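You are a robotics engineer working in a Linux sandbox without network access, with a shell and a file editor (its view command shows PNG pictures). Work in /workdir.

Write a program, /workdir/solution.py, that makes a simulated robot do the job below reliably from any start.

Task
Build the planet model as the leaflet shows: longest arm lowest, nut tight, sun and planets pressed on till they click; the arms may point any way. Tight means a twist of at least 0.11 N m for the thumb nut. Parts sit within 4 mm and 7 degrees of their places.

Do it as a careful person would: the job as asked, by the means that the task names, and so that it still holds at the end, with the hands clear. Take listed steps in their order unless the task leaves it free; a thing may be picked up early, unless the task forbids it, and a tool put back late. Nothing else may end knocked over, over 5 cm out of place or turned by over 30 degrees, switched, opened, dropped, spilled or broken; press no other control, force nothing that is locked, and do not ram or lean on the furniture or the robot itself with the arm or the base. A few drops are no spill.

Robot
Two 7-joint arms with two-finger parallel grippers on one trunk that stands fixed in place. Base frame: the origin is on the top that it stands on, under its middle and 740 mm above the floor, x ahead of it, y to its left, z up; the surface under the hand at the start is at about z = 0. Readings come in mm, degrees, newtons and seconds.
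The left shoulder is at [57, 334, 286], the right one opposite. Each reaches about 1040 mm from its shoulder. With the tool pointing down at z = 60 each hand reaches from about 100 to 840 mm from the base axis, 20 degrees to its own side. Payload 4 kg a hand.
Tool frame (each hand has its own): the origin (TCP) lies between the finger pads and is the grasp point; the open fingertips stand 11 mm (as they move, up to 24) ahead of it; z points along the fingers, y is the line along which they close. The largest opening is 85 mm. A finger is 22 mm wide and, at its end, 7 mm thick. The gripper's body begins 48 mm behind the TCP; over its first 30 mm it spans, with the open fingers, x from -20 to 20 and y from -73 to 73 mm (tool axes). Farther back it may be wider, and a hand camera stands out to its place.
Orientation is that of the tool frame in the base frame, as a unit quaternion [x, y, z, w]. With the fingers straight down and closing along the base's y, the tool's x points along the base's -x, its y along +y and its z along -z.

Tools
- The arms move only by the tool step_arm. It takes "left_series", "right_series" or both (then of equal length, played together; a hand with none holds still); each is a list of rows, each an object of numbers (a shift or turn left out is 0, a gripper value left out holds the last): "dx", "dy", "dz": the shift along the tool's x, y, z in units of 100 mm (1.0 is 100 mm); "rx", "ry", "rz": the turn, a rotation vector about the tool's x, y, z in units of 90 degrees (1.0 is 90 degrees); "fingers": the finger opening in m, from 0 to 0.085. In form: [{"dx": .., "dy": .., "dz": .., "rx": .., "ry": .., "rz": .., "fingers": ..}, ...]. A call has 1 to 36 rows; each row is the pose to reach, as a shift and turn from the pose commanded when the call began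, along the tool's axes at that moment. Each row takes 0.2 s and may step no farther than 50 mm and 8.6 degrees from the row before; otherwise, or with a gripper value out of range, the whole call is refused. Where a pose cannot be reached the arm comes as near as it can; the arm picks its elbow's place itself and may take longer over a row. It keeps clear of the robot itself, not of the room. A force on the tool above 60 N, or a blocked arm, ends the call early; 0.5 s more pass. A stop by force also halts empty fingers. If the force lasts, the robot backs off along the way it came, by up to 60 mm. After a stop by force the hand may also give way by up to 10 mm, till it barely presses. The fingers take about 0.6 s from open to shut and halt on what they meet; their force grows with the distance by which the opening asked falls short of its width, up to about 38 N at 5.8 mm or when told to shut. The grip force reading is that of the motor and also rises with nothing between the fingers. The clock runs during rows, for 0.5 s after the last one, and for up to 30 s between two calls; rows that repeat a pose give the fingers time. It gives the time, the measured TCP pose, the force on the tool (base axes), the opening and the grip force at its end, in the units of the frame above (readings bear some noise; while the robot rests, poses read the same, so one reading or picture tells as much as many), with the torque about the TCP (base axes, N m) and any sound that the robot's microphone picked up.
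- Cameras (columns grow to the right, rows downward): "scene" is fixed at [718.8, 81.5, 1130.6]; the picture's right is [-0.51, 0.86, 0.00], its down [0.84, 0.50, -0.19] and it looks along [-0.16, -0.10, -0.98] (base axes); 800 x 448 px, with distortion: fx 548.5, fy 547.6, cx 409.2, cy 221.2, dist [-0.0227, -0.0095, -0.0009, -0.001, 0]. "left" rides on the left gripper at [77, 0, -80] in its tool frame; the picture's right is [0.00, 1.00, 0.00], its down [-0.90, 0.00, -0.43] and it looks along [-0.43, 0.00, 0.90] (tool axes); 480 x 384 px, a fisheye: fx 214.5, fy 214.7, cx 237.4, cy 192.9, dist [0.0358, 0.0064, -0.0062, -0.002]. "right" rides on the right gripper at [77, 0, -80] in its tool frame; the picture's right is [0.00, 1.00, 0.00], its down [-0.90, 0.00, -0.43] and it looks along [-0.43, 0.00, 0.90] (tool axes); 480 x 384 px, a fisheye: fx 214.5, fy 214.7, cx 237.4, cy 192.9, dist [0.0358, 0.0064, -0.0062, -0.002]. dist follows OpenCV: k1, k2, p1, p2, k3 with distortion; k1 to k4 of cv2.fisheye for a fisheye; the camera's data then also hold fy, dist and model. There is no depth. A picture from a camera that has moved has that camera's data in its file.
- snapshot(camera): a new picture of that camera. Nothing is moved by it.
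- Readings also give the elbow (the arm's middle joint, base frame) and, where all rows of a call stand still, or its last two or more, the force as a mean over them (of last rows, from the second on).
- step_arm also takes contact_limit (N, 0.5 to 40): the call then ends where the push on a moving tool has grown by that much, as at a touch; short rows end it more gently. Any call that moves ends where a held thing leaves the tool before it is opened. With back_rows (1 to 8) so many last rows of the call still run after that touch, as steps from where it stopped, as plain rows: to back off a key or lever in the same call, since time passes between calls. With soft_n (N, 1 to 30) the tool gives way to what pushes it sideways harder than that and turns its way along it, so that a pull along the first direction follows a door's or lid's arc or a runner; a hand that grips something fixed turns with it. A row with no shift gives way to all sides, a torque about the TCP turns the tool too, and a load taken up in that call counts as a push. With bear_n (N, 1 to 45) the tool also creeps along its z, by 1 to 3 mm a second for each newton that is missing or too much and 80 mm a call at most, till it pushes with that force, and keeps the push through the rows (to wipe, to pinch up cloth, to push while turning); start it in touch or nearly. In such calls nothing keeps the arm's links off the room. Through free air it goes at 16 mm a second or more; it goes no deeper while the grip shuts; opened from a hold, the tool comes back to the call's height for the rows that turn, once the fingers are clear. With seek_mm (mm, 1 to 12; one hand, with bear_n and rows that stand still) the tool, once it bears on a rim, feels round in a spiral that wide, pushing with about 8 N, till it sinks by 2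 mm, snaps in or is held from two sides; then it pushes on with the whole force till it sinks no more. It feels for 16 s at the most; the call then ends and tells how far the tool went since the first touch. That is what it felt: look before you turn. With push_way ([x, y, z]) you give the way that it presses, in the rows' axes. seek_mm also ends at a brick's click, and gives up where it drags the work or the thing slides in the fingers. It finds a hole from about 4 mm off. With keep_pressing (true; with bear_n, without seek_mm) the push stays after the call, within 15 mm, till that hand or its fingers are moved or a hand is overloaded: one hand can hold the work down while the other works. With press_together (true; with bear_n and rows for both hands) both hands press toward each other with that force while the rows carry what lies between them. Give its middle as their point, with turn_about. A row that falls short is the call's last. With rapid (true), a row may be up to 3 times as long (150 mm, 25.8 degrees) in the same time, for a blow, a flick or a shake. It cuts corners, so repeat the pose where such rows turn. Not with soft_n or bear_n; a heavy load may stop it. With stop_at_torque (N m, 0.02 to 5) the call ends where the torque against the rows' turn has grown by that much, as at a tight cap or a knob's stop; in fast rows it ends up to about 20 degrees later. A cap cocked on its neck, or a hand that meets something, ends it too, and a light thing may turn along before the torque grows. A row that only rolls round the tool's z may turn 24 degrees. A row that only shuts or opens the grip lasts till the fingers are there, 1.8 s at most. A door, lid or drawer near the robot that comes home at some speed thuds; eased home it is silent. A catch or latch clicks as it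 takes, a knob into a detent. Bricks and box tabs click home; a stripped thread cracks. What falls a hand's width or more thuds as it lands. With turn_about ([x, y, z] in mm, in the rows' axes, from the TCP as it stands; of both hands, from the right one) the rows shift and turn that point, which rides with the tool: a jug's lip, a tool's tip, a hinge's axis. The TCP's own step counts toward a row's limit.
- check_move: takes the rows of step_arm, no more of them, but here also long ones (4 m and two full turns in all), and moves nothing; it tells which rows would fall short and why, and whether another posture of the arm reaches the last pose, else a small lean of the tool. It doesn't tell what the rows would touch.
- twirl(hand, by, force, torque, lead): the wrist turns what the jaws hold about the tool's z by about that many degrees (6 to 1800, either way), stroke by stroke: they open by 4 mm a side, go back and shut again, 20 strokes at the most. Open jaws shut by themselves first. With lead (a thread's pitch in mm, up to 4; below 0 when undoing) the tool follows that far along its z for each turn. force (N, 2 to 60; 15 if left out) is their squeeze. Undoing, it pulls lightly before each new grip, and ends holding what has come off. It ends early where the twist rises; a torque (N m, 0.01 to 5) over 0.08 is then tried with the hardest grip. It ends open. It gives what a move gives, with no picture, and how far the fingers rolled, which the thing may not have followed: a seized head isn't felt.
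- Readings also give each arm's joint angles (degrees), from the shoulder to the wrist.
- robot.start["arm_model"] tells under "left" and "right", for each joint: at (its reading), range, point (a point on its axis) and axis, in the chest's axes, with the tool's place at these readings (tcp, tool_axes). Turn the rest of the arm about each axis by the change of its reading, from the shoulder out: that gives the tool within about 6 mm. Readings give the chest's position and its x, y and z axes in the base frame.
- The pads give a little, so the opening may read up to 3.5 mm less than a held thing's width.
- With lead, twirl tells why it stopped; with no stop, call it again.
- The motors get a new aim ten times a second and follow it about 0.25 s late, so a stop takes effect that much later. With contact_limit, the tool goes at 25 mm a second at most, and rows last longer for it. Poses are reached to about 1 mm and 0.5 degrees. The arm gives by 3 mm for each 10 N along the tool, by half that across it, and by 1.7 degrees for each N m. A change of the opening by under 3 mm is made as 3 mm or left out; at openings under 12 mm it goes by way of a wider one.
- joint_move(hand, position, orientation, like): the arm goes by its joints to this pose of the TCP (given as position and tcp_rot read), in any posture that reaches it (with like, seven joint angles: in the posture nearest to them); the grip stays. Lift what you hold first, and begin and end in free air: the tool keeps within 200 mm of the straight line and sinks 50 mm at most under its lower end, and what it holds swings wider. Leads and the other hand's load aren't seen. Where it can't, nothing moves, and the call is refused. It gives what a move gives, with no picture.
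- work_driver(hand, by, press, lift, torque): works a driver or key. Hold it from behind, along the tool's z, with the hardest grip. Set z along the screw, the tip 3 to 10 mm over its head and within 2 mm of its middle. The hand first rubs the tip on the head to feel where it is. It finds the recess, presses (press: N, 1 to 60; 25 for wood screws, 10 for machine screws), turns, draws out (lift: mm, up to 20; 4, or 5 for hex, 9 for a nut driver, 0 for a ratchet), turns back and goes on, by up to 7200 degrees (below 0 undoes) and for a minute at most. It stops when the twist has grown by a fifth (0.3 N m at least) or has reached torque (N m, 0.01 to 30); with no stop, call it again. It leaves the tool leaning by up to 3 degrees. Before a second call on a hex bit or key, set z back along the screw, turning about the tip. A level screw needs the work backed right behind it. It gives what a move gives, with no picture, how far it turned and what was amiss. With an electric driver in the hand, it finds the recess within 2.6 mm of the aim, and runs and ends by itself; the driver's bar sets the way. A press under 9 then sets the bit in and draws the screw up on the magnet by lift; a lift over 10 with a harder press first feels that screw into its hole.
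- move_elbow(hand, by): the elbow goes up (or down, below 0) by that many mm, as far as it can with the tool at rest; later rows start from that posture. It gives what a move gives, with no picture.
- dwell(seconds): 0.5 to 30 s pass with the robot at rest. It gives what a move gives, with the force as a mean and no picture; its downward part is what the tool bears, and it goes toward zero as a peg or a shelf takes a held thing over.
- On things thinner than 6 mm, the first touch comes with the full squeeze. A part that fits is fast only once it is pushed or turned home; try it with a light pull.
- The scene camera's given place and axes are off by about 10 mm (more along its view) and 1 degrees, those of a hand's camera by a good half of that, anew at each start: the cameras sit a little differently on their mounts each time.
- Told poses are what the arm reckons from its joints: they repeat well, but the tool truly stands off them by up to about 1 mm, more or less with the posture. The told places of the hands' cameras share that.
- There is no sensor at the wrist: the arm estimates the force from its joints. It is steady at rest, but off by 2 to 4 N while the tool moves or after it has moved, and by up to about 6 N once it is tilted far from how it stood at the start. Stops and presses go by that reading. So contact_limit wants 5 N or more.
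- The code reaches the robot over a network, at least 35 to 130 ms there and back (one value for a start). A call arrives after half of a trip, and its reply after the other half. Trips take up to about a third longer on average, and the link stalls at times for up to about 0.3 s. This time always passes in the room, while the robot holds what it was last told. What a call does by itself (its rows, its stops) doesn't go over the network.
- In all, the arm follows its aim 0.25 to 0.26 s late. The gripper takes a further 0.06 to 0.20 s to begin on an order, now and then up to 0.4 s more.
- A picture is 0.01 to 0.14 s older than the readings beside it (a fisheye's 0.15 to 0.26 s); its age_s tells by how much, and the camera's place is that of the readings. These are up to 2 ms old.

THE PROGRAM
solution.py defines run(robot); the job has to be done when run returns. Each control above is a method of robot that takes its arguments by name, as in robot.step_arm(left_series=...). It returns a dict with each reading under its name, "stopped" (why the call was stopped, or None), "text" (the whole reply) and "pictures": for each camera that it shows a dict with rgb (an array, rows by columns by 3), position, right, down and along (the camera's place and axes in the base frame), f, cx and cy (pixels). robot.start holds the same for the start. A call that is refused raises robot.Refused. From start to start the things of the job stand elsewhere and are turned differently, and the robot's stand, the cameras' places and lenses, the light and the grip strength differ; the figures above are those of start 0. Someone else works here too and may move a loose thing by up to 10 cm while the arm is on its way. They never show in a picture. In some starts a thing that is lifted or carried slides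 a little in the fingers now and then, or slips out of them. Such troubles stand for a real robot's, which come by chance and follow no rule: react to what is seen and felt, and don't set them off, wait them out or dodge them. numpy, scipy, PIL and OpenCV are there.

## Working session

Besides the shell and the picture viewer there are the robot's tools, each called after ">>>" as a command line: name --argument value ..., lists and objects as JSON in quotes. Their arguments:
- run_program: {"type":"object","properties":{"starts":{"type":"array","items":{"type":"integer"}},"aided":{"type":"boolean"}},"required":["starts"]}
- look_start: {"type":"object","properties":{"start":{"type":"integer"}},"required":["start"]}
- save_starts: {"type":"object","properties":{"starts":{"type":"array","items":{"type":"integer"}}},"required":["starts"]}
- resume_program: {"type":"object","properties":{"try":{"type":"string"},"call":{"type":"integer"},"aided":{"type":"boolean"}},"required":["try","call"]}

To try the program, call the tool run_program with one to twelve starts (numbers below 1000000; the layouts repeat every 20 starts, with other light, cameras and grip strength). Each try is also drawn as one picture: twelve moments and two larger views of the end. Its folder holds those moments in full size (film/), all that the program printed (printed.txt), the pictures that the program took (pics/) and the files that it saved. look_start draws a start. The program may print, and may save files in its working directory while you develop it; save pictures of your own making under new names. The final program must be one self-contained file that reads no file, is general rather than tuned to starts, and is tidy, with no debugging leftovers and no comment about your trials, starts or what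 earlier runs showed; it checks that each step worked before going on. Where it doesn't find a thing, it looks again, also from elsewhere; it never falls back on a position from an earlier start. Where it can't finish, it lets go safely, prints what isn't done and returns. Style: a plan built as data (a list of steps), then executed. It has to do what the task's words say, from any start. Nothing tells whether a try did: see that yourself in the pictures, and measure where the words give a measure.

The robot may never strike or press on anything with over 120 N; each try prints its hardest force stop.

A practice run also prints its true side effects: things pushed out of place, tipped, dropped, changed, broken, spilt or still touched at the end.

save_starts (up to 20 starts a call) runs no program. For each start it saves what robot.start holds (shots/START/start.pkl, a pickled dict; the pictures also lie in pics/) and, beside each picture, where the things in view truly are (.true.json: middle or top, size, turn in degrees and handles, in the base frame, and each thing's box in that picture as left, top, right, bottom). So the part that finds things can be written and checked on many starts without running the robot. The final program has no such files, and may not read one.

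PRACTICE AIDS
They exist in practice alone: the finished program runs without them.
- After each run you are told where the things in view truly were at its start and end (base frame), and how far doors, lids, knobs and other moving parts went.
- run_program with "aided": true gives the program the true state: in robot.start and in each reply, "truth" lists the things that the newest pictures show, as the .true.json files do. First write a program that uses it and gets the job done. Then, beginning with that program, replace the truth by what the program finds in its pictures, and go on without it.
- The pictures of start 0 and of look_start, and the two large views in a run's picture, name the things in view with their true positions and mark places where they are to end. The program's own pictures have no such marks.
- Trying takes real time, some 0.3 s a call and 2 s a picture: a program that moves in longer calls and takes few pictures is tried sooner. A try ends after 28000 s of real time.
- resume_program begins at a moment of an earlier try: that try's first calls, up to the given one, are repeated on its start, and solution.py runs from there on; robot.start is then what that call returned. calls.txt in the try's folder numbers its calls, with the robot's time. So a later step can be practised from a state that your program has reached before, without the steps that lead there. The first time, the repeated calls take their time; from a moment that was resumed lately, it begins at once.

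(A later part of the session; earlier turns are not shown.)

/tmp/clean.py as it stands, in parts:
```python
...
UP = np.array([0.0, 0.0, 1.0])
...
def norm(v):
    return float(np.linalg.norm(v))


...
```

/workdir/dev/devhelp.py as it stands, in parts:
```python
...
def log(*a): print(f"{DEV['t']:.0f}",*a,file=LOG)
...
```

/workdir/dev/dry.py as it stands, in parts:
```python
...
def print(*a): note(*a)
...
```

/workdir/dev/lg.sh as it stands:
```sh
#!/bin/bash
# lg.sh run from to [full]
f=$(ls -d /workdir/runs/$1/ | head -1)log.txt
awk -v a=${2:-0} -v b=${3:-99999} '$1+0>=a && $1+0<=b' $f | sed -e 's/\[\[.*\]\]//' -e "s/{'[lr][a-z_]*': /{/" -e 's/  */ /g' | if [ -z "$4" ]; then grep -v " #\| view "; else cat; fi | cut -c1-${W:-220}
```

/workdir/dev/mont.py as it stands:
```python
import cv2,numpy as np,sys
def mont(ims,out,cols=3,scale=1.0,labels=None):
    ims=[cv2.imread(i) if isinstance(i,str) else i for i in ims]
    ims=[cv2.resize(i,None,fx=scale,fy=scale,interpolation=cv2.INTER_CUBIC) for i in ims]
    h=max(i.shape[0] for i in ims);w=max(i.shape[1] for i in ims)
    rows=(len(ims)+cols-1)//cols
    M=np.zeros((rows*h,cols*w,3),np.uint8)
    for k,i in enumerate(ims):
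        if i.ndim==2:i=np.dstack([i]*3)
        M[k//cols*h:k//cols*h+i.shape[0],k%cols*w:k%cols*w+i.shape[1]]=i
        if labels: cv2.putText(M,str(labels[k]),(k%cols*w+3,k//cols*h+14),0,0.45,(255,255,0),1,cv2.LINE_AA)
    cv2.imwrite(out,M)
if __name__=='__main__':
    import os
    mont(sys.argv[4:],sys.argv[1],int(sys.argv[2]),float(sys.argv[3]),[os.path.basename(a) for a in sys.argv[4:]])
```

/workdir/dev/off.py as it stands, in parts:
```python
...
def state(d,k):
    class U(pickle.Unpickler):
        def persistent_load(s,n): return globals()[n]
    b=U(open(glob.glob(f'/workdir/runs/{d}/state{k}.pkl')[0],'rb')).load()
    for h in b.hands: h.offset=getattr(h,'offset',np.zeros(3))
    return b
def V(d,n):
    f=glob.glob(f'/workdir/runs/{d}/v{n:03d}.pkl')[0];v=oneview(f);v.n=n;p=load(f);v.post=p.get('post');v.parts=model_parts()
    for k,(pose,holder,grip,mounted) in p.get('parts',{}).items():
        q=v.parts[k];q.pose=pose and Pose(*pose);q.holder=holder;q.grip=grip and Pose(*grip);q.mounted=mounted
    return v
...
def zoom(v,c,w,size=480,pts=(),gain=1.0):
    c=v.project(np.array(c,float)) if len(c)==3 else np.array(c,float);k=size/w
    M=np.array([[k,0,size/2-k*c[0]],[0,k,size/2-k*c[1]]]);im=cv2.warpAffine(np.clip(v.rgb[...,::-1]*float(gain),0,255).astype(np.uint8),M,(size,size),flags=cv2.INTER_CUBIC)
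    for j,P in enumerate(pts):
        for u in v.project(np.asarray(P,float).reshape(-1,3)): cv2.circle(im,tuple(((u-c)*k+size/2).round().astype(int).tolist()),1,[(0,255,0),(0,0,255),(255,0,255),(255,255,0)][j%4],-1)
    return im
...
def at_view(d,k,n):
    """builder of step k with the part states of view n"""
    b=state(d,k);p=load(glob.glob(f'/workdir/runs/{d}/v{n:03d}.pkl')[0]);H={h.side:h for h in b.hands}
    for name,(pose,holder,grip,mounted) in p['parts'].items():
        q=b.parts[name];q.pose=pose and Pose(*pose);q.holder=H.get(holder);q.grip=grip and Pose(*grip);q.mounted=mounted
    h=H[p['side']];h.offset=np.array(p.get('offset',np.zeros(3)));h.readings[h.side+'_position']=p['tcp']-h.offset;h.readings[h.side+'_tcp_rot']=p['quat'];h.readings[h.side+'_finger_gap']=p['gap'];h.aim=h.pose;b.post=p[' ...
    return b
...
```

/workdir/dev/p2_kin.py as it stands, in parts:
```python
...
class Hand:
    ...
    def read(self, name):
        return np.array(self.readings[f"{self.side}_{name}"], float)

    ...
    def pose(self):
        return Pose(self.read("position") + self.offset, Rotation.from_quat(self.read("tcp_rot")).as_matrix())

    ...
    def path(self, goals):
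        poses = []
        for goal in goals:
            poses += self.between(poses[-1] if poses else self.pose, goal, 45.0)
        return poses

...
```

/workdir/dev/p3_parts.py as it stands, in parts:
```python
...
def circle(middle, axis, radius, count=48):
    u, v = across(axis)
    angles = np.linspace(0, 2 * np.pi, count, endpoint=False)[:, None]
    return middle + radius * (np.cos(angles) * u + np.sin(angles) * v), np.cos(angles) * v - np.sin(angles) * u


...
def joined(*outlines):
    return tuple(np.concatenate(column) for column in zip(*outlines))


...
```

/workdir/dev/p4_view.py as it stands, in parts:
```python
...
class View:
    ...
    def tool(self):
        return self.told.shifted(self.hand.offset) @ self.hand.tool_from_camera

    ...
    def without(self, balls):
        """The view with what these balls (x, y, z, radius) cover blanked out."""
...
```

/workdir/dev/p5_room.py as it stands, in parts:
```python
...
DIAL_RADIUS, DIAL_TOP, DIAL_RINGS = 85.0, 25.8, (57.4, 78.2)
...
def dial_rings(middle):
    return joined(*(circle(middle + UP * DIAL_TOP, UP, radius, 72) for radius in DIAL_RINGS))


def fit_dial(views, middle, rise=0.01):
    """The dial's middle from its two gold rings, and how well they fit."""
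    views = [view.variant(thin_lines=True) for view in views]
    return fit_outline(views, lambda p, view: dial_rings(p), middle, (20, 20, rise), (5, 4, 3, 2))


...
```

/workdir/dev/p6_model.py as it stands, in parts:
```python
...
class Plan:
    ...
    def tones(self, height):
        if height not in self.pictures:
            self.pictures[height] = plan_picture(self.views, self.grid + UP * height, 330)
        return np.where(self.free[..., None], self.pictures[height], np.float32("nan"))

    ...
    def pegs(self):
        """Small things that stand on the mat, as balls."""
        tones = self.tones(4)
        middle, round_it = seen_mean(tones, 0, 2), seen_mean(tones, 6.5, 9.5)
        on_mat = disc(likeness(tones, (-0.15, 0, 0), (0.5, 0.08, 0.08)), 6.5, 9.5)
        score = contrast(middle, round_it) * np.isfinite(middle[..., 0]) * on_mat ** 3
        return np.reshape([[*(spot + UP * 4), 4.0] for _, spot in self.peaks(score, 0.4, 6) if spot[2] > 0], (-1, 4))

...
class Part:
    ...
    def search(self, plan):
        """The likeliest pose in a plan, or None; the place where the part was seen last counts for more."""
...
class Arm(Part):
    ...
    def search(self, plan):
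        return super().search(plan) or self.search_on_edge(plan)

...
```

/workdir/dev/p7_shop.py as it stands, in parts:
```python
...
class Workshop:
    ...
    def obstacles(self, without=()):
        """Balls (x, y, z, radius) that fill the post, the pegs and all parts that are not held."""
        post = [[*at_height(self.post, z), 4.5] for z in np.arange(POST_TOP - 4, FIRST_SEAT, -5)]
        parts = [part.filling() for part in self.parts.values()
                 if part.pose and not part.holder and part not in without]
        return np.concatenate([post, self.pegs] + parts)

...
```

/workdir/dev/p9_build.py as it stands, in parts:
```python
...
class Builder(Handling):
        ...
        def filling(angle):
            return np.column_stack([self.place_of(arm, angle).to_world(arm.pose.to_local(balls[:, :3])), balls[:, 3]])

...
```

View /tmp/m.png

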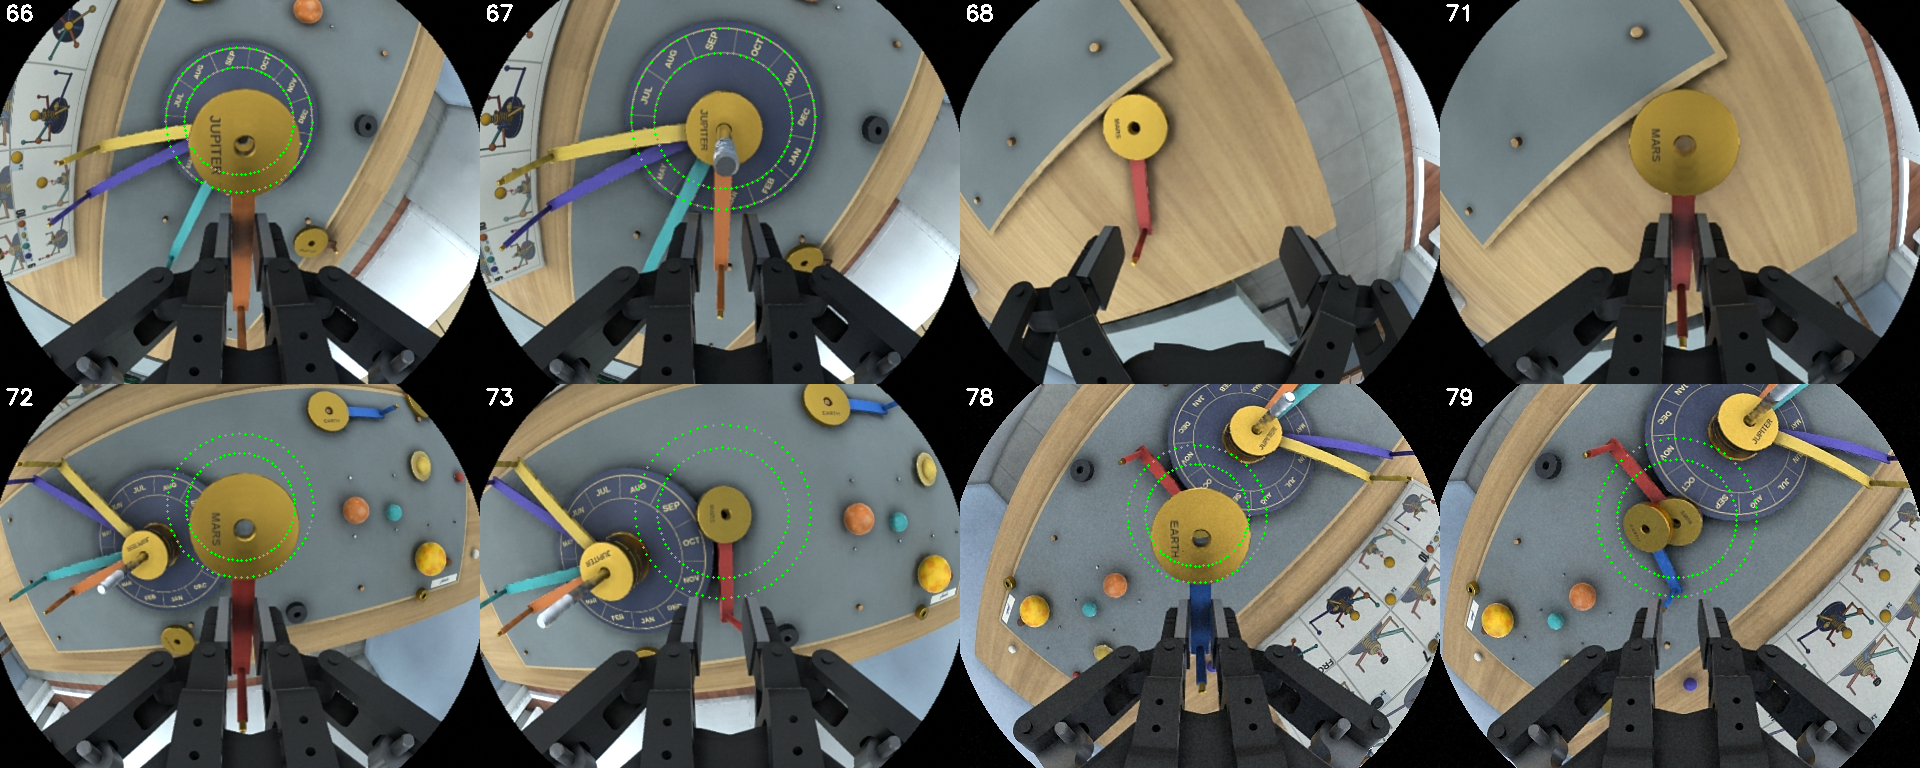

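```bash
cd /workdir/dev; cat p3_parts.py | head -90; cat > /tmp/mq.py <<'EOF'
exec(open('/workdir/dev/off.py').read())
import re
out=[]
for d in sorted(glob.glob('/workdir/runs/'+sys.argv[1])):
    d=os.path.basename(d);k=0;row=[]
    for l in open(f'/workdir/runs/{d}/log.txt'):
        m=re.search(r'STEP (\d+)',l)
        if m:k=int(m[1])
        m=re.search(r'= measure_post\s+\[([v\d ]+)\]',l)
        if not m: continue
        ns=[int(x[1:]) for x in m[1].split()]
        b=at_view(d,k,ns[-1]);views=[V(d,n) for n in ns]
        loads=[[p.filling(v.tool@p.grip) for p in b.parts.values() if p.holder and p.holder.side==v.hand.side] for v in views]
        views=[v.without(np.concatenate([b.obstacles()]+ld)) for v,ld in zip(views,loads)]
        rec=[]
        for sh in ((0,0,0),(20,-100,0),(-30,25,0),(12,0,0)):
            mid,q=fit_dial(views,b.post+sh)
            face=joined(*(circle(mid+UP*DIAL_TOP,UP,r,60) for r in (45,52,68)))[0]
            t=np.concatenate([v.tones(face) for v in views]);t=t[np.isfinite(t[:,0])]
            vis=np.mean([np.isfinite(v.tones(dial_rings(mid)[0])[:,0]).mean() for v in views])
            rec.append((q,norm(mid-b.post),vis,*(np.median(t,0) if len(t) else (0,0,0))))
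        out.append((d,k,ns,rec))
pickle.dump(out,open('/tmp/mq.pkl','wb'))
R=np.array([o[3] for o in out]);print(R.shape)
for j in range(4):
    print('shift',j);print(np.percentile(R[:,j],[0,1,5,25,50,75,95,99,100],axis=0).round(2))
for o in out:
    if o[3][0][0]<0.7: print(o[0],o[1],o[2],np.round(o[3][0],2))
EOF
OMP_NUM_THREADS=1 python3 /tmp/mq.py '04[34]_*'
```

```text
# ---------------------------------------------------------------- the gripper's shape, in tool axes

def tip_reach(gap):
    """How far the fingertips stand ahead of the TCP at this opening."""
    return math.sqrt(57.4 ** 2 - (gap / 2 - 5.5) ** 2) - 33.4


def gripper_boxes(gap):
    """Rows of (x0, y0, z0, x1, y1, z1); the first four are the pads."""
    tip, inner = tip_reach(gap), gap / 2
    finger = [(-11, inner, tip - 5, 11, inner + 7, tip), (-11, inner, tip - 37, 11, inner + 13, tip - 5),
              (-19, inner, -35, 19, inner + 33, tip - 37), (-20, 14, -90, 20, 65 + 0.14 * gap, -35)]
    both = [box for x0, y0, z0, x1, y1, z1 in finger for box in ((x0, y0, z0, x1, y1, z1), (x0, -y1, z0, x1, -y0, z1))]
    body = [(-20, -20, -90, 20, 20, -48), (-38, -42, -180, 38, 42, -88), (-55, -25, -121, -29, 25, -84),
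            (37, -10, -123, 62, 10, -102), (59, -22, -115, 97, 22, -83), (37, -55, -178, 85, 55, -130),
            (-46, -46, -355, 46, 46, -180)]
    return np.array(both + body, float)


def box_points(boxes):
    """The corners and the middles of the edges and faces of each box."""
    share = np.array(list(itertools.product((0, 0.5, 1), repeat=3)))
    return boxes[:, None, :3] + share * (boxes[:, None, 3:] - boxes[:, None, :3])


def box_distance(points, low, high):
    outside = np.maximum(low - points, points - high)
    return np.linalg.norm(np.maximum(outside, 0), axis=-1) + np.minimum(outside.max(-1), 0)


# ---------------------------------------------------------------- outlines: (points, directions along the edge)

def circle(middle, axis, radius, count=48):
    u, v = across(axis)
    angles = np.linspace(0, 2 * np.pi, count, endpoint=False)[:, None]
    return middle + radius * (np.cos(angles) * u + np.sin(angles) * v), np.cos(angles) * v - np.sin(angles) * u


def arc(middle, axis, radius, towards, span, count):
    v = unit(np.cross(axis, towards))
    u = np.cross(v, unit(axis))
    angles = np.radians(np.linspace(-span, span, count))[:, None]
    return middle + radius * (np.cos(angles) * u + np.sin(angles) * v), np.cos(angles) * v - np.sin(angles) * u


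def line(a, b, count):
    a, b = np.asarray(a, float), np.asarray(b, float)
    return a + ((np.arange(count) + 0.5) / count)[:, None] * (b - a), np.tile(unit(b - a), (count, 1))


def joined(*outlines):
    return tuple(np.concatenate(column) for column in zip(*outlines))


def sphere_outline(middle, radius, eye, count=40):
    distance = norm(eye - middle)
    shrink = radius / distance
    return circle(middle + (eye - middle) * shrink ** 2, eye - middle, radius * math.sqrt(1 - shrink ** 2), count)


def rod_outline(a, b, radius, eye, count):
    side = radius * unit(np.cross(np.subtract(b, a), eye - np.asarray(a, float)))
    return joined(line(a + side, b + side, count), line(a - side, b - side, count))


def drum_outline(radius, half_height, hole, eye):
    """A short cylinder about z with a hole: the face that is seen and the near edge of the other, or its side."""
    face, off = UP * math.copysign(half_height, eye[2]), math.hypot(eye[0], eye[1])
    near = [arc(end, UP, radius, eye, 0.85 * math.degrees(math.acos(radius / off)), 16)
            for end in (-face, face) if off > 1.5 * radius]
    sides = [rod_outline(face, -face, radius, eye, 8)] if abs(eye[2]) < off else []
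    if abs(eye[2]) < 0.35 * off:
        return joined(*near, *sides)
    return joined(circle(face, UP, radius), circle(face, UP, hole, 20), *near[:1], *sides)
(468, 4, 6)
shift 0
[[ 0.41  0.03  0.19 -0.8  -0.04 -0.  ]
 [ 0.44  0.05  0.21 -0.69 -0.01  0.  ]
 [ 0.49  0.1   0.3  -0.57 -0.01  0.14]
 [ 0.91  0.23  0.54 -0.47  0.    0.17]
 [ 0.94  0.4   0.61 -0.41  0.01  0.18]
 [ 0.96  0.72  0.65 -0.34  0.01  0.19]
 [ 0.98  1.48  0.71 -0.24  0.02  0.2 ]
 [ 1.    1.8   0.76 -0.19  0.03  0.21]
 [ 1.    2.7   0.85 -0.01  0.05  0.26]]
shift 1
[[  0.    93.22   0.    -0.43  -0.01  -0.06]
 [  0.    97.02   0.    -0.37  -0.    -0.01]
 [  0.19  99.86   0.19  -0.27  -0.    -0.01]
 [  0.44 101.39   0.52  -0.07   0.    -0.  ]
 [  0.48 101.99   0.67   0.     0.     0.  ]
 [  0.51 102.62   0.76   0.04   0.01   0.01]
 [  0.58 103.66   0.85   0.1    0.01   0.06]
 [  0.91 104.95   0.9    0.16   0.02   0.17]
 [  0.92 106.05   0.97   0.2    0.03   0.19]]
shift 2
[[ 0.06 35.37  0.06 -0.74 -0.02 -0.01]
 [ 0.1  36.83  0.12 -0.57 -0.    0.  ]
 [ 0.24 37.72  0.27 -0.48 -0.    0.01]
 [ 0.37 38.52  0.44 -0.4   0.    0.05]
 [ 0.42 39.1   0.56 -0.33  0.01  0.07]
 [ 0.46 39.57  0.62 -0.27  0.01  0.1 ]
 [ 0.51 40.43  0.67 -0.15  0.02  0.15]
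 [ 0.54 41.33  0.73 -0.02  0.03  0.16]
 [ 0.61 41.92  0.78  0.04  0.06  0.2 ]]
shift 3
[[ 0.12  7.12  0.15 -0.76 -0.02 -0.  ]
 [ 0.15  8.84  0.19 -0.68  0.    0.  ]
 [ 0.26 10.01  0.28 -0.58  0.01  0.07]
 [ 0.37 11.11  0.55 -0.45  0.02  0.12]
 [ 0.4  11.76  0.62 -0.38  0.03  0.14]
 [ 0.43 12.2   0.66 -0.31  0.03  0.16]
 [ 0.48 12.97  0.7  -0.22  0.04  0.17]
 [ 0.5  13.53  0.75 -0.17  0.05  0.19]
 [ 0.51 13.98  0.83 -0.01  0.06  0.23]]
043_start147 17 [165, 166, 167] [ 0.42  0.45  0.22 -0.7  -0.    0.18]
043_start150 17 [167, 168, 169] [ 0.46  0.35  0.21 -0.8   0.01  0.18]
043_start151 17 [212, 213, 214] [ 0.7   1.32  0.3  -0.38  0.    0.17]
043_start153 17 [181, 182, 183] [ 0.46  0.25  0.21 -0.73 -0.01  0.18]
043_start154 17 [201, 202, 203] [ 0.6   0.75  0.26 -0.64  0.    0.17]
043_start155 17 [197, 198, 199] [ 0.45  0.33  0.21 -0.64  0.    0.19]
043_start156 17 [176, 177, 178] [ 0.57  0.56  0.25 -0.48  0.01  0.17]
043_start156 18 [185, 186, 187] [ 0.41  0.7   0.19 -0.35  0.04  0.14]
043_start158 17 [181, 182, 183] [ 0.52  0.27  0.23 -0.65 -0.01  0.18]
043_start159 17 [166, 167, 168] [ 0.49  1.29  0.23 -0.69  0.01  0.19]
043_start159 18 [175, 176, 177] [ 0.53  1.47  0.23 -0.41  0.01  0.18]
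044_start142 17 [184, 185, 186] [ 0.58  1.16  0.26 -0.52  0.01  0.19]
044_start142 18 [193, 194, 195] [ 0.42  1.31  0.2  -0.54  0.02  0.16]
044_start160 18 [166, 167, 168] [ 0.45  0.21  0.21 -0.48  0.02  0.17]
044_start161 17 [189, 190, 191] [ 0.49  0.24  0.22 -0.51 -0.    0.19]
044_start162 17 [220, 221, 222] [ 0.59  0.67  0.26 -0.43  0.    0.18]
044_start163 17 [248, 249, 250] [ 0.66  0.11  0.3  -0.58 -0.    0.18]
044_start163 18 [257, 258, 259] [ 0.6   0.77  0.28 -0.55  0.01  0.18]
044_start164 17 [196, 197, 198] [ 0.54  0.29  0.25 -0.65  0.01  0.18]
044_start165 17 [161, 162, 163] [ 0.55  0.33  0.27 -0.69  0.01  0.17]
044_start165 18 [170, 171] [ 0.59  0.36  0.26 -0.4   0.03  0.14]
044_start166 17 [201, 202, 203] [ 0.65  0.3   0.28 -0.4   0.    0.18]
044_start166 18 [212] [ 0.62  0.17  0.26 -0.38  0.02  0.16]
044_start167 16 [165, 166, 167] [ 0.69  0.35  0.31 -0.54 -0.    0.19]
044_start168 17 [163, 164, 165] [ 0.62  0.04  0.3  -0.59  0.01  0.18]
044_start168 18 [172, 173, 174] [ 0.5   0.15  0.24 -0.38  0.01  0.18]
044_start169 16 [203, 204, 205] [ 0.6   0.51  0.27 -0.44  0.01  0.18]
044_start170 4 [72] [ 0.52  0.32  0.56 -0.01  0.    0.  ]
044_start170 5 [78] [ 0.46  0.59  0.56 -0.18  0.01  0.01]
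044_start170 6 [127] [ 0.49  1.98  0.56 -0.27  0.01  0.02]
044_start170 7 [134] [ 0.46  2.7   0.58 -0.22  0.03 -0.  ]
044_start170 7 [137, 138] [ 0.45  0.59  0.67 -0.19  0.03 -0.  ]
044_start170 7 [141, 142] [ 0.47  0.93  0.72 -0.23  0.02  0.01]
044_start170 8 [148] [ 0.48  1.45  0.58 -0.32  0.01  0.01]
044_start170 8 [151, 152] [ 0.51  1.28  0.7  -0.23  0.02  0.  ]
044_start170 8 [155, 156] [ 0.52  0.95  0.7  -0.22  0.03  0.  ]
044_start170 8 [158, 159] [ 0.47  0.85  0.71 -0.2   0.03  0.01]
044_start170 8 [190, 191] [ 0.45  0.63  0.69 -0.21  0.02  0.01]
044_start170 8 [192, 193] [ 0.48  0.89  0.71 -0.26  0.02  0.01]
044_start170 8 [198, 199] [ 0.45  0.87  0.68 -0.29  0.02  0.01]
044_start170 8 [200, 201] [ 0.42  0.1   0.7  -0.25  0.02  0.01]
044_start170 8 [206, 207] [ 0.46  0.91  0.68 -0.29  0.02  0.01]
044_start170 8 [208, 209] [ 0.47  0.76  0.72 -0.31  0.02  0.01]
044_start170 8 [214, 215] [ 0.41  1.3   0.68 -0.29  0.02  0.01]
044_start170 8 [216, 217] [ 0.47  0.9   0.69 -0.34  0.02  0.01]
044_start170 8 [222, 223] [ 0.48  0.76  0.69 -0.28  0.02  0.01]
044_start170 8 [224, 225] [ 0.46  0.51  0.71 -0.24  0.03  0.01]
```

```bash
cd /workdir/dev; W=230 ./lg.sh 044_start166 305 345 f; echo; W=230 ./lg.sh 044_start169 505 540 f;  echo; W=230 ./lg.sh 044_start169 830 900 f
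```

```text
306 #199 l step_ {7} p=[422.7 -25.9 171.17] F=[0. 0.6 1.7] gap=85.2 [] [ 42 35 -5 84 3 62 -77] dr12 wall283
308 #200 l step_ {7} p=[405.7 -21.6 178.47] F=[1.2 2.2 0.1] gap=85.2 [] [ 34 34 -18 87 11 62 -32] dr45 wall288
310 #201 l move_ {'by': 200} p=[405.7 -21.8 178.47] F=[0.9 2.6 0.1] gap=85.2 ['left hand out of reach, approached as far as the arm can: row 1'] [ 44 32 -2 87 1 61 -24] dr6 wall292
312 #202 l step_ {7} p=[389.6 -16.5 184.77] F=[1.4 1.3 0.1] gap=85.2 [] [ 38 30 -14 90 9 60 21] dr34 wall300
314 #203 l step_ {6} p=[375.5 -12.6 190.37] F=[0.5 1.4 0.8] gap=85.2 [] [ 30 30 -26 92 15 61 59] dr62 wall301
315 #204 l move_ {'by': 200} p=[375.4 -12.5 189.57] F=[-0.8 0.9 1.6] gap=85.2 ['left hand out of reach, approached as far as the arm can: row 1'] [ 37 29 -15 92 9 60 64] dr36 wall305
318 #205 l step_ {9} p=[361. -7.1 95.97] F=[-0.8 1.7 0.6] gap=85.2 [] [ 33 37 -23 102 19 46 99] dr67 wall274
319 view 38
321 #208 l step_ {3} p=[ 389.2 -102.6 96.57] F=[-1.1 1.8 0.4] gap=85.2 [] [ 40 46 -23 82 20 56 97] dr67 wall239
322 view 39
322 search Uranus arm scores 0.50 q 0.75 <[329. -68.6 13.1] tilt1@-76 x@-135>
322 = locate Uranus arm -> [v38 v39] <[329. -68.6 13.1] tilt1@-76 x@-135> (1.3s)
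322 = choose_grasp Uranus arm -> [92.01 left <[335. -62.9 33. ] tilt156@-137 x@-135> 50.00] (0.2s)
324 #211 l move_ {'by': 200} p=[ 389. -102.8 96.57] F=[-0.8 0.5 -0.3] gap=85.2 ['left hand out of reach, approached as far as the arm can: row 1'] [ 45 44 -13 82 11 55 103] dr38 wall237
326 #212 l step_ {9} p=[347.9 -50.8 73.67] F=[-0.5 -0.1 1.8] gap=66.0 [] [ 25 44 -21 98 -14 43 105] dr67 wall240
328 view 40
329 #215 l step_ {1} p=[340.7 -57.6 51.97] F=[-0.7 1.2 1.5] gap=66.0 [] [ 26 46 -21 99 -14 40 105] dr70 wall241
331 #216 l step_ {6, 'contact': 7} p=[335.8 -62.6 32.67] F=[-0.9 0.9 1.9] gap=66.0 [] [ 27 48 -21 100 -14 37 104] dr72 wall251
332 #217 l step_ {1} p=[335.8 -62.7 33.57] F=[-0.4 0.8 2. ] gap=66.0 [] [ 27 48 -21 100 -14 37 104] dr73 wall250
334 keys {'stopped in row 1 (left hand)': 'the held thing left the tool; the commanded pose is now the '}
334 #218 l step_ {1} p=[338.7 -63. 43.17] F=[-1.4 0.5 2.2] gap=0.0 ['stopped in row 1 (left hand): the held thing left the tool; the commanded pose is now the measured o'] [ 27 47 -21 100 -13 37 104] dr72 wall244
335 #219 l step_ {1} p=[338.5 -63. 43.17] F=[-0.7 0.8 0.9] gap=66.4 [] [ 27 47 -21 100 -13 37 104] dr71 wall244
336 #220 l step_ {1} p=[348.4 -50.9 74.37] F=[0.7 0.9 1.2] gap=66.4 [] [ 24 44 -21 98 -13 43 104] dr70 wall240
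336 PRINT the fingers shut to 0 mm instead of holding Uranus arm
339 #222 l step_ {3} p=[347.9 -50.6 184.27] F=[-0.6 0.8 0.3] gap=66.4 [] [ 23 34 -23 92 -13 58 99] dr60 wall287
341 = is_on Uranus arm -> False (0.0s)
341 > pick Uranus arm
341 > locate Uranus arm
341 = choose_grasp Uranus arm -> [91.97 left <[325.2 -76.2 32.7] tilt155@62 x@-120> 50.00] (0.2s)
343 #224 l step_ {5} p=[310.4 -2. 96.27] F=[1.3 0.7 1.6] gap=85.2 [] [ 50 31 -4 110 4 40 64] dr12 wall297
344 view 41

507 keys {'stopped in row 18 (left hand)': 'the force on the tool changed by as much as was asked; the c'}
507 #342 l step_ {18, 'contact': 7} p=[443.1 42.1 97.55] F=[-0.7 0. 2.8] gap=12.0 ['stopped in row 18 (left hand): the force on the tool changed by as much as was asked; the commanded '] [34 36 -3 99 0 43 25] dr8 wall278
507 = thread_on Earth arm <[466.3 0.4 78. ] tilt0@0 x@120> -> None (0.3s)
509 #343 l step_ {4} p=[443.1 42.1 97.55] F=[-0.3 0. 2.4] gap=16.4 [] [34 36 -3 99 0 44 24] dr7 wall277
510 #344 l step_ {1} p=[443.1 42.1 97.55] F=[-0.4 0.1 2.4] gap=22.4 [] [34 36 -3 99 0 44 24] dr7 wall277
511 #345 l step_ {1} p=[443.2 42.5 141.85] F=[-1.1 -0.2 1.8] gap=22.4 [] [34 32 -3 96 0 50 24] dr8 wall294
511 > confirm Earth arm
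512 view 67
512 = shows_at Earth arm [v67] <[466.5 0.5 78. ] tilt0@0 x@120> -> True (0.0s)
512 = confirm Earth arm left -> None (0.0s)
512 PRINT done: put the Earth arm on the post
512 STEP 6 put the Venus arm on the post after call 347
512 = is_on Venus arm -> False (0.0s)
512 > pick Venus arm
512 > locate Venus arm
512 = choose_grasp Venus arm -> [22.91 left <[610.3 291.2 30.3] tilt179@-92 x@-49> 50.00] (0.0s)
516 #348 l step_ {8} p=[541.5 294.5 96.25] F=[0.9 0.3 0.5] gap=84.8 [] [ 4 37 0 96 0 47 46] dr1 wall272
517 view 68
518 #351 l step_ {3} p=[616.8 360.3 95.85] F=[-1. -1.3 1.3] gap=84.8 [] [-2 45 2 79 -2 56 54] dr5 wall237
519 view 69
519 search Venus arm scores 0.78 q 0.77 <[610.3 291.2 13.7] tilt1@32 x@-50>
519 = locate Venus arm -> [v68 v69] <[610.3 291.2 13.7] tilt1@32 x@-50> (0.7s)
519 = choose_grasp Venus arm -> [16.64 left <[610.5 291.3 30.7] tilt179@-148 x@-50> 50.00] (0.1s)
521 #354 l step_ {2} p=[611.2 291.8 75.65] F=[-0.7 0.1 1.6] gap=65.9 [] [ 5 46 2 81 -2 53 47] dr5 wall243
522 view 70
523 #357 l step_ {1} p=[610.4 291.5 53.55] F=[-0.6 0.3 1.9] gap=65.9 [] [ 5 48 2 82 -2 50 47] dr4 wall252
525 #358 l step_ {6, 'contact': 7} p=[610.2 291.6 30.65] F=[-0.2 1.6 1.3] gap=65.9 [] [ 4 50 1 83 -2 48 47] dr4 wall262
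526 #359 l step_ {1} p=[610.6 291.4 31.25] F=[-0.2 1.6 1.3] gap=65.9 [] [ 4 50 1 83 -2 48 47] dr4 wall262
527 #360 l step_ {1} p=[615. 292.9 40.85] F=[ 0.8 1.3 15. ] gap=0.0 [] [ 4 50 1 82 -2 48 48] dr5 wall258
529 #361 l step_ {1} p=[615.4 292.8 40.65] F=[-0.8 -1. 1. ] gap=65.7 [] [ 4 50 1 82 -2 48 47] dr4 wall259
530 #362 l step_ {1} p=[606.3 290.1 65.65] F=[-0.6 -1.2 1.2] gap=65.7 [] [ 4 47 1 81 -2 53 47] dr3 wall248
531 #363 l step_ {2} p=[611.4 291.3 75.85] F=[-0.1 -0.6 2. ] gap=65.7 [] [ 4 46 1 81 -2 54 47] dr3 wall244
531 PRINT the fingers shut to 0 mm instead of holding Venus arm
534 #365 l step_ {3} p=[611.6 292.3 184.75] F=[ 0. -1. 1.5] gap=65.7 [] [ 4 39 1 73 -1 68 47] dr2 wall263
536 = is_on Venus arm -> False (0.0s)
536 > pick Venus arm
536 > locate Venus arm
536 = choose_grasp Venus arm -> [19.80 left <[610.4 291.3 30.8] tilt180@-155 x@-19> 50.00] (0.1s)
538 #367 l step_ {4} p=[548.4 260.3 95.85] F=[1.3 0.2 0.4] gap=85.3 [] [13 38 8 94 -6 48 17] dr22 wall266
539 view 71
540 #370 l step_ {3} p=[581.2 354.5 95.45] F=[ 0.1 -1.3 1.3] gap=85.3 [] [ 1 41 7 88 -6 52 27] dr21 wall252

831 #561 l step_ {4} p=[546.6 263.2 96.75] F=[0.9 0.3 1.5] gap=85.3 [] [ 23 39 24 95 -20 50 31] dr70 wall260
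832 view 111
835 #564 l step_ {3} p=[582.9 355.7 96.15] F=[ 0.9 -0.7 1.4] gap=85.3 [] [ 12 43 24 88 -20 54 41] dr72 wall243
836 view 112
836 search Venus arm scores 0.78 q 0.78 <[610.1 291.1 13.2] tilt0@85 x@-52>
836 = locate Venus arm -> [v111 v112] <[610.1 291.1 13.2] tilt0@85 x@-52> (1.3s)
836 = choose_grasp Venus arm -> [18.94 left <[610.1 291.2 30.3] tilt180@-95 x@-22> 50.00] (0.1s)
838 #567 l step_ {2} p=[609.6 292.8 77.25] F=[ 0.6 -0.1 1.8] gap=66.4 [] [ 16 47 23 83 -21 54 34] dr70 wall247
839 view 113
841 #570 l step_ {1} p=[610.3 291. 51.05] F=[0.1 0. 2.1] gap=66.4 [] [ 16 50 22 83 -22 52 34] dr70 wall259
843 #571 l step_ {6, 'contact': 7} p=[610. 290.9 29.15] F=[0.9 0.2 2.7] gap=66.4 [] [ 16 52 22 84 -22 50 34] dr69 wall269
844 #572 l step_ {1} p=[609.9 290.8 29.15] F=[1.2 0.3 1.8] gap=66.4 [] [ 16 51 22 84 -22 49 34] dr68 wall267
844 #573 l step_ {2} p=[610.2 291.6 30.05] F=[1.2 0.2 3.1] gap=66.4 [] [ 15 51 21 84 -22 49 35] dr68 wall267
850 #574 l step_ {1} p=[609.3 288.2 30.95] F=[-0.1 -3.7 5.1] gap=53.6 [] [ 16 51 21 84 -22 49 35] dr67 wall267
852 #575 l step_ {1} p=[609.3 288.2 30.95] F=[ 1.2 -0.3 3.5] gap=65.9 [] [ 16 51 21 84 -22 49 35] dr67 wall267
852 #576 l step_ {1} p=[610.8 294.3 74.55] F=[ 1.6 -1.1 1.7] gap=65.9 [] [ 16 47 22 83 -20 54 33] dr68 wall248
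852 PRINT the fingers shut to 54 mm instead of holding Venus arm
855 #578 l step_ {3} p=[611.6 294.4 184.75] F=[ 0.6 -1. 2. ] gap=65.9 [] [ 16 40 24 75 -16 69 30] dr61 wall259
857 = is_on Venus arm -> False (0.0s)
857 > pick Venus arm
857 > locate Venus arm
857 = choose_grasp Venus arm -> [20.92 left <[610.1 291.3 30.5] tilt180@-111 x@-82> 50.00] (0.1s)
858 #580 l move_ {'by': 200} p=[611.5 294.3 184.85] F=[ 0.9 -0.6 1.6] gap=65.9 ['left hand out of reach, approached as far as the arm can: row 1'] [ 12 39 15 75 -10 68 25] dr38 wall263
860 #581 l step_ {6} p=[570.2 322.9 116.15] F=[ 0. -1.4 3.6] gap=84.8 [] [ 2 38 2 89 -2 53 68] dr6 wall266
861 #582 l step_ {2} p=[553.7 331.5 95.65] F=[ 0.5 -0.1 2.8] gap=84.8 [] [-1 38 -2 94 2 48 80] dr6 wall266
862 view 114
864 #585 l step_ {3} p=[653. 346.7 95.35] F=[ 1.9 -0.7 2.9] gap=84.8 [] [-3 50 -2 70 2 61 82] dr5 wall259
865 view 115
865 search Venus arm scores 0.72 q 0.82 <[610.4 291. 13.2] tilt1@-68 x@-52>
865 = locate Venus arm -> [v114 v115] <[610.4 291. 13.2] tilt1@-68 x@-52> (0.6s)
865 = choose_grasp Venus arm -> [18.69 left <[610.5 290.8 30.3] tilt179@112 x@-82> 50.00] (0.1s)
866 #588 l step_ {2} p=[610.8 290.8 75.35] F=[0.7 0.4 3. ] gap=65.9 [] [ 3 46 -2 81 3 53 75] dr5 wall242
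868 view 116
869 #591 l step_ {1} p=[610.9 289.7 52.15] F=[0.3 0.6 1.5] gap=65.9 [] [ 4 48 -1 82 1 50 76] dr3 wall253
870 #592 l step_ {6, 'contact': 7} p=[610.6 291. 30.25] F=[1.7 1.2 3.1] gap=65.9 [] [ 4 50 -1 83 2 47 76] dr2 wall262
871 #593 l step_ {1} p=[610.7 290.9 30.45] F=[1.7 1.2 3.1] gap=65.9 [] [ 4 50 -1 83 2 47 76] dr3 wall261
873 #594 l step_ {1} p=[610.4 290.9 30.45] F=[1.7 1.3 2.9] gap=48.0 [] [ 4 50 -1 83 2 47 76] dr2 wall262
874 #595 l step_ {1} p=[610.3 290.7 76.35] F=[1.5 0.1 1.4] gap=48.0 [] [ 4 46 -1 81 2 53 76] dr3 wall241
874 = pick Venus arm -> None <[ 0.1 -0. 17.4] tilt180@141 x@-30>48.0 (0.8s)
875 view 117
875 = fit_in_hand Venus arm v117 -> 0.76 <[ 0.1 0.1 17.6] tilt179@45 x@-30> (0.0s)
875 = best_goal Venus arm -> <[466.5 0.5 87.2] tilt0@0 x@-12> (0.1s)
875 > thread_on Venus arm
879 #598 l step_ {12} p=[466.5 0.4 171.05] F=[ 0.3 -0.8 1.3] gap=48.0 [] [42 35 6 83 -5 62 7] dr17 wall279
880 view 118
880 = fit_in_hand Venus arm v118 -> 0.81 <[-0. 0.3 17.3] tilt179@100 x@-30> (0.0s)
880 = measure_post [v118] -> 0.49 [466.92 0.79 0. ] (0.0s)
881 #601 l step_ {1} p=[467.5 0.7 163.25] F=[ 1.7 -0.2 1.7] gap=48.0 [] [42 36 6 82 -5 62 7] dr17 wall274
882 #602 l step_ {2} p=[467.5 0.7 163.35] F=[0.3 0.1 0.9] gap=48.0 [] [42 36 6 83 -5 62 7] dr16 wall274
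883 #603 l step_ {2} p=[467.1 1. 163.05] F=[ 0.3 -0.1 1.1] gap=48.0 [] [42 36 6 83 -5 62 7] dr16 wall274
887 #604 l step_ {16, 'contact': 7} p=[466.8 0.9 104.25] F=[-3.5 0.7 6. ] gap=48.0 [] [42 41 6 87 -5 53 8] dr17 wall255
888 #605 l step_ {2} p=[466.8 0.9 104.25] F=[-2.4 -0.3 2.8] gap=48.0 [] [42 41 6 87 -5 53 8] dr16 wall254
888 = thread_on Venus arm <[466.5 0.5 87.2] tilt0@0 x@-12> -> None (0.4s)
890 #606 l step_ {4} p=[467.3 1.4 104.05] F=[-0.1 0.4 2. ] gap=52.4 [] [42 41 5 87 -5 53 8] dr15 wall255
891 #607 l step_ {1} p=[467.3 1.4 103.95] F=[0. 0.4 2.1] gap=58.4 [] [42 41 5 87 -5 53 8] dr15 wall255
892 #608 l step_ {2} p=[468.1 1.8 148.85] F=[ 1.1 -0.1 1.4] gap=58.4 [] [42 37 6 84 -5 59 8] dr15 wall271
892 > confirm Venus arm
893 view 119
893 = shows_at Venus arm [v119] <[466.9 0.8 87.2] tilt0@0 x@-12> -> True (0.0s)
893 = confirm Venus arm left -> None (0.0s)
893 PRINT done: put the Venus arm on the post
893 STEP 7 put the Mercury arm on the post after call 610
893 = is_on Mercury arm -> False (0.0s)
893 > pick Mercury arm
893 > locate Mercury arm
893 = choose_grasp Mercury arm -> [24.34 right <[640.3 -75.9 27.7] tilt163@135 x@-134> 50.00] (0.1s)
897 #611 l step_ {14} p=[432.2 414.4 392.75] F=[0.2 1.9 2.2] gap=58.4 [] [ 8 9 26 81 -4 90 6] dr24 wall351
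899 #612 l step_ {4} p=[337.1 490.4 439.95] F=[ 0.9 -1.1 2.7] gap=58.4 [] [ 1 0 32 82 0 98 1] dr3 wall357
```

```bash
cd /workdir/dev; cat > /tmp/a.py <<'EOF'
exec(open('/workdir/dev/off.py').read())
ims=[]
for d,k,ns in (('044_start170',6,(80,81,82,83)),('044_start169',6,(68,69,70,119))):
  for n in ns:
    v=V(d,n);p=V(d,ns[2]).parts['Venus arm'].pose.p
    ims.append(zoom(v,p,150 if n!=119 else 400,470,gain=1.2))
mont(ims,'/tmp/m.png',4)
for d in('044_start170','044_start169'):
    b=state(d,6);p=b.parts['Venus arm'].pose.p;print((b.pegs[:,:3]-p)[np.linalg.norm(b.pegs[:,:3]-p,axis=1)<80].round())
EOF
python3 /tmp/a.py && echo ok
```

```text
[]
[]
ok
```

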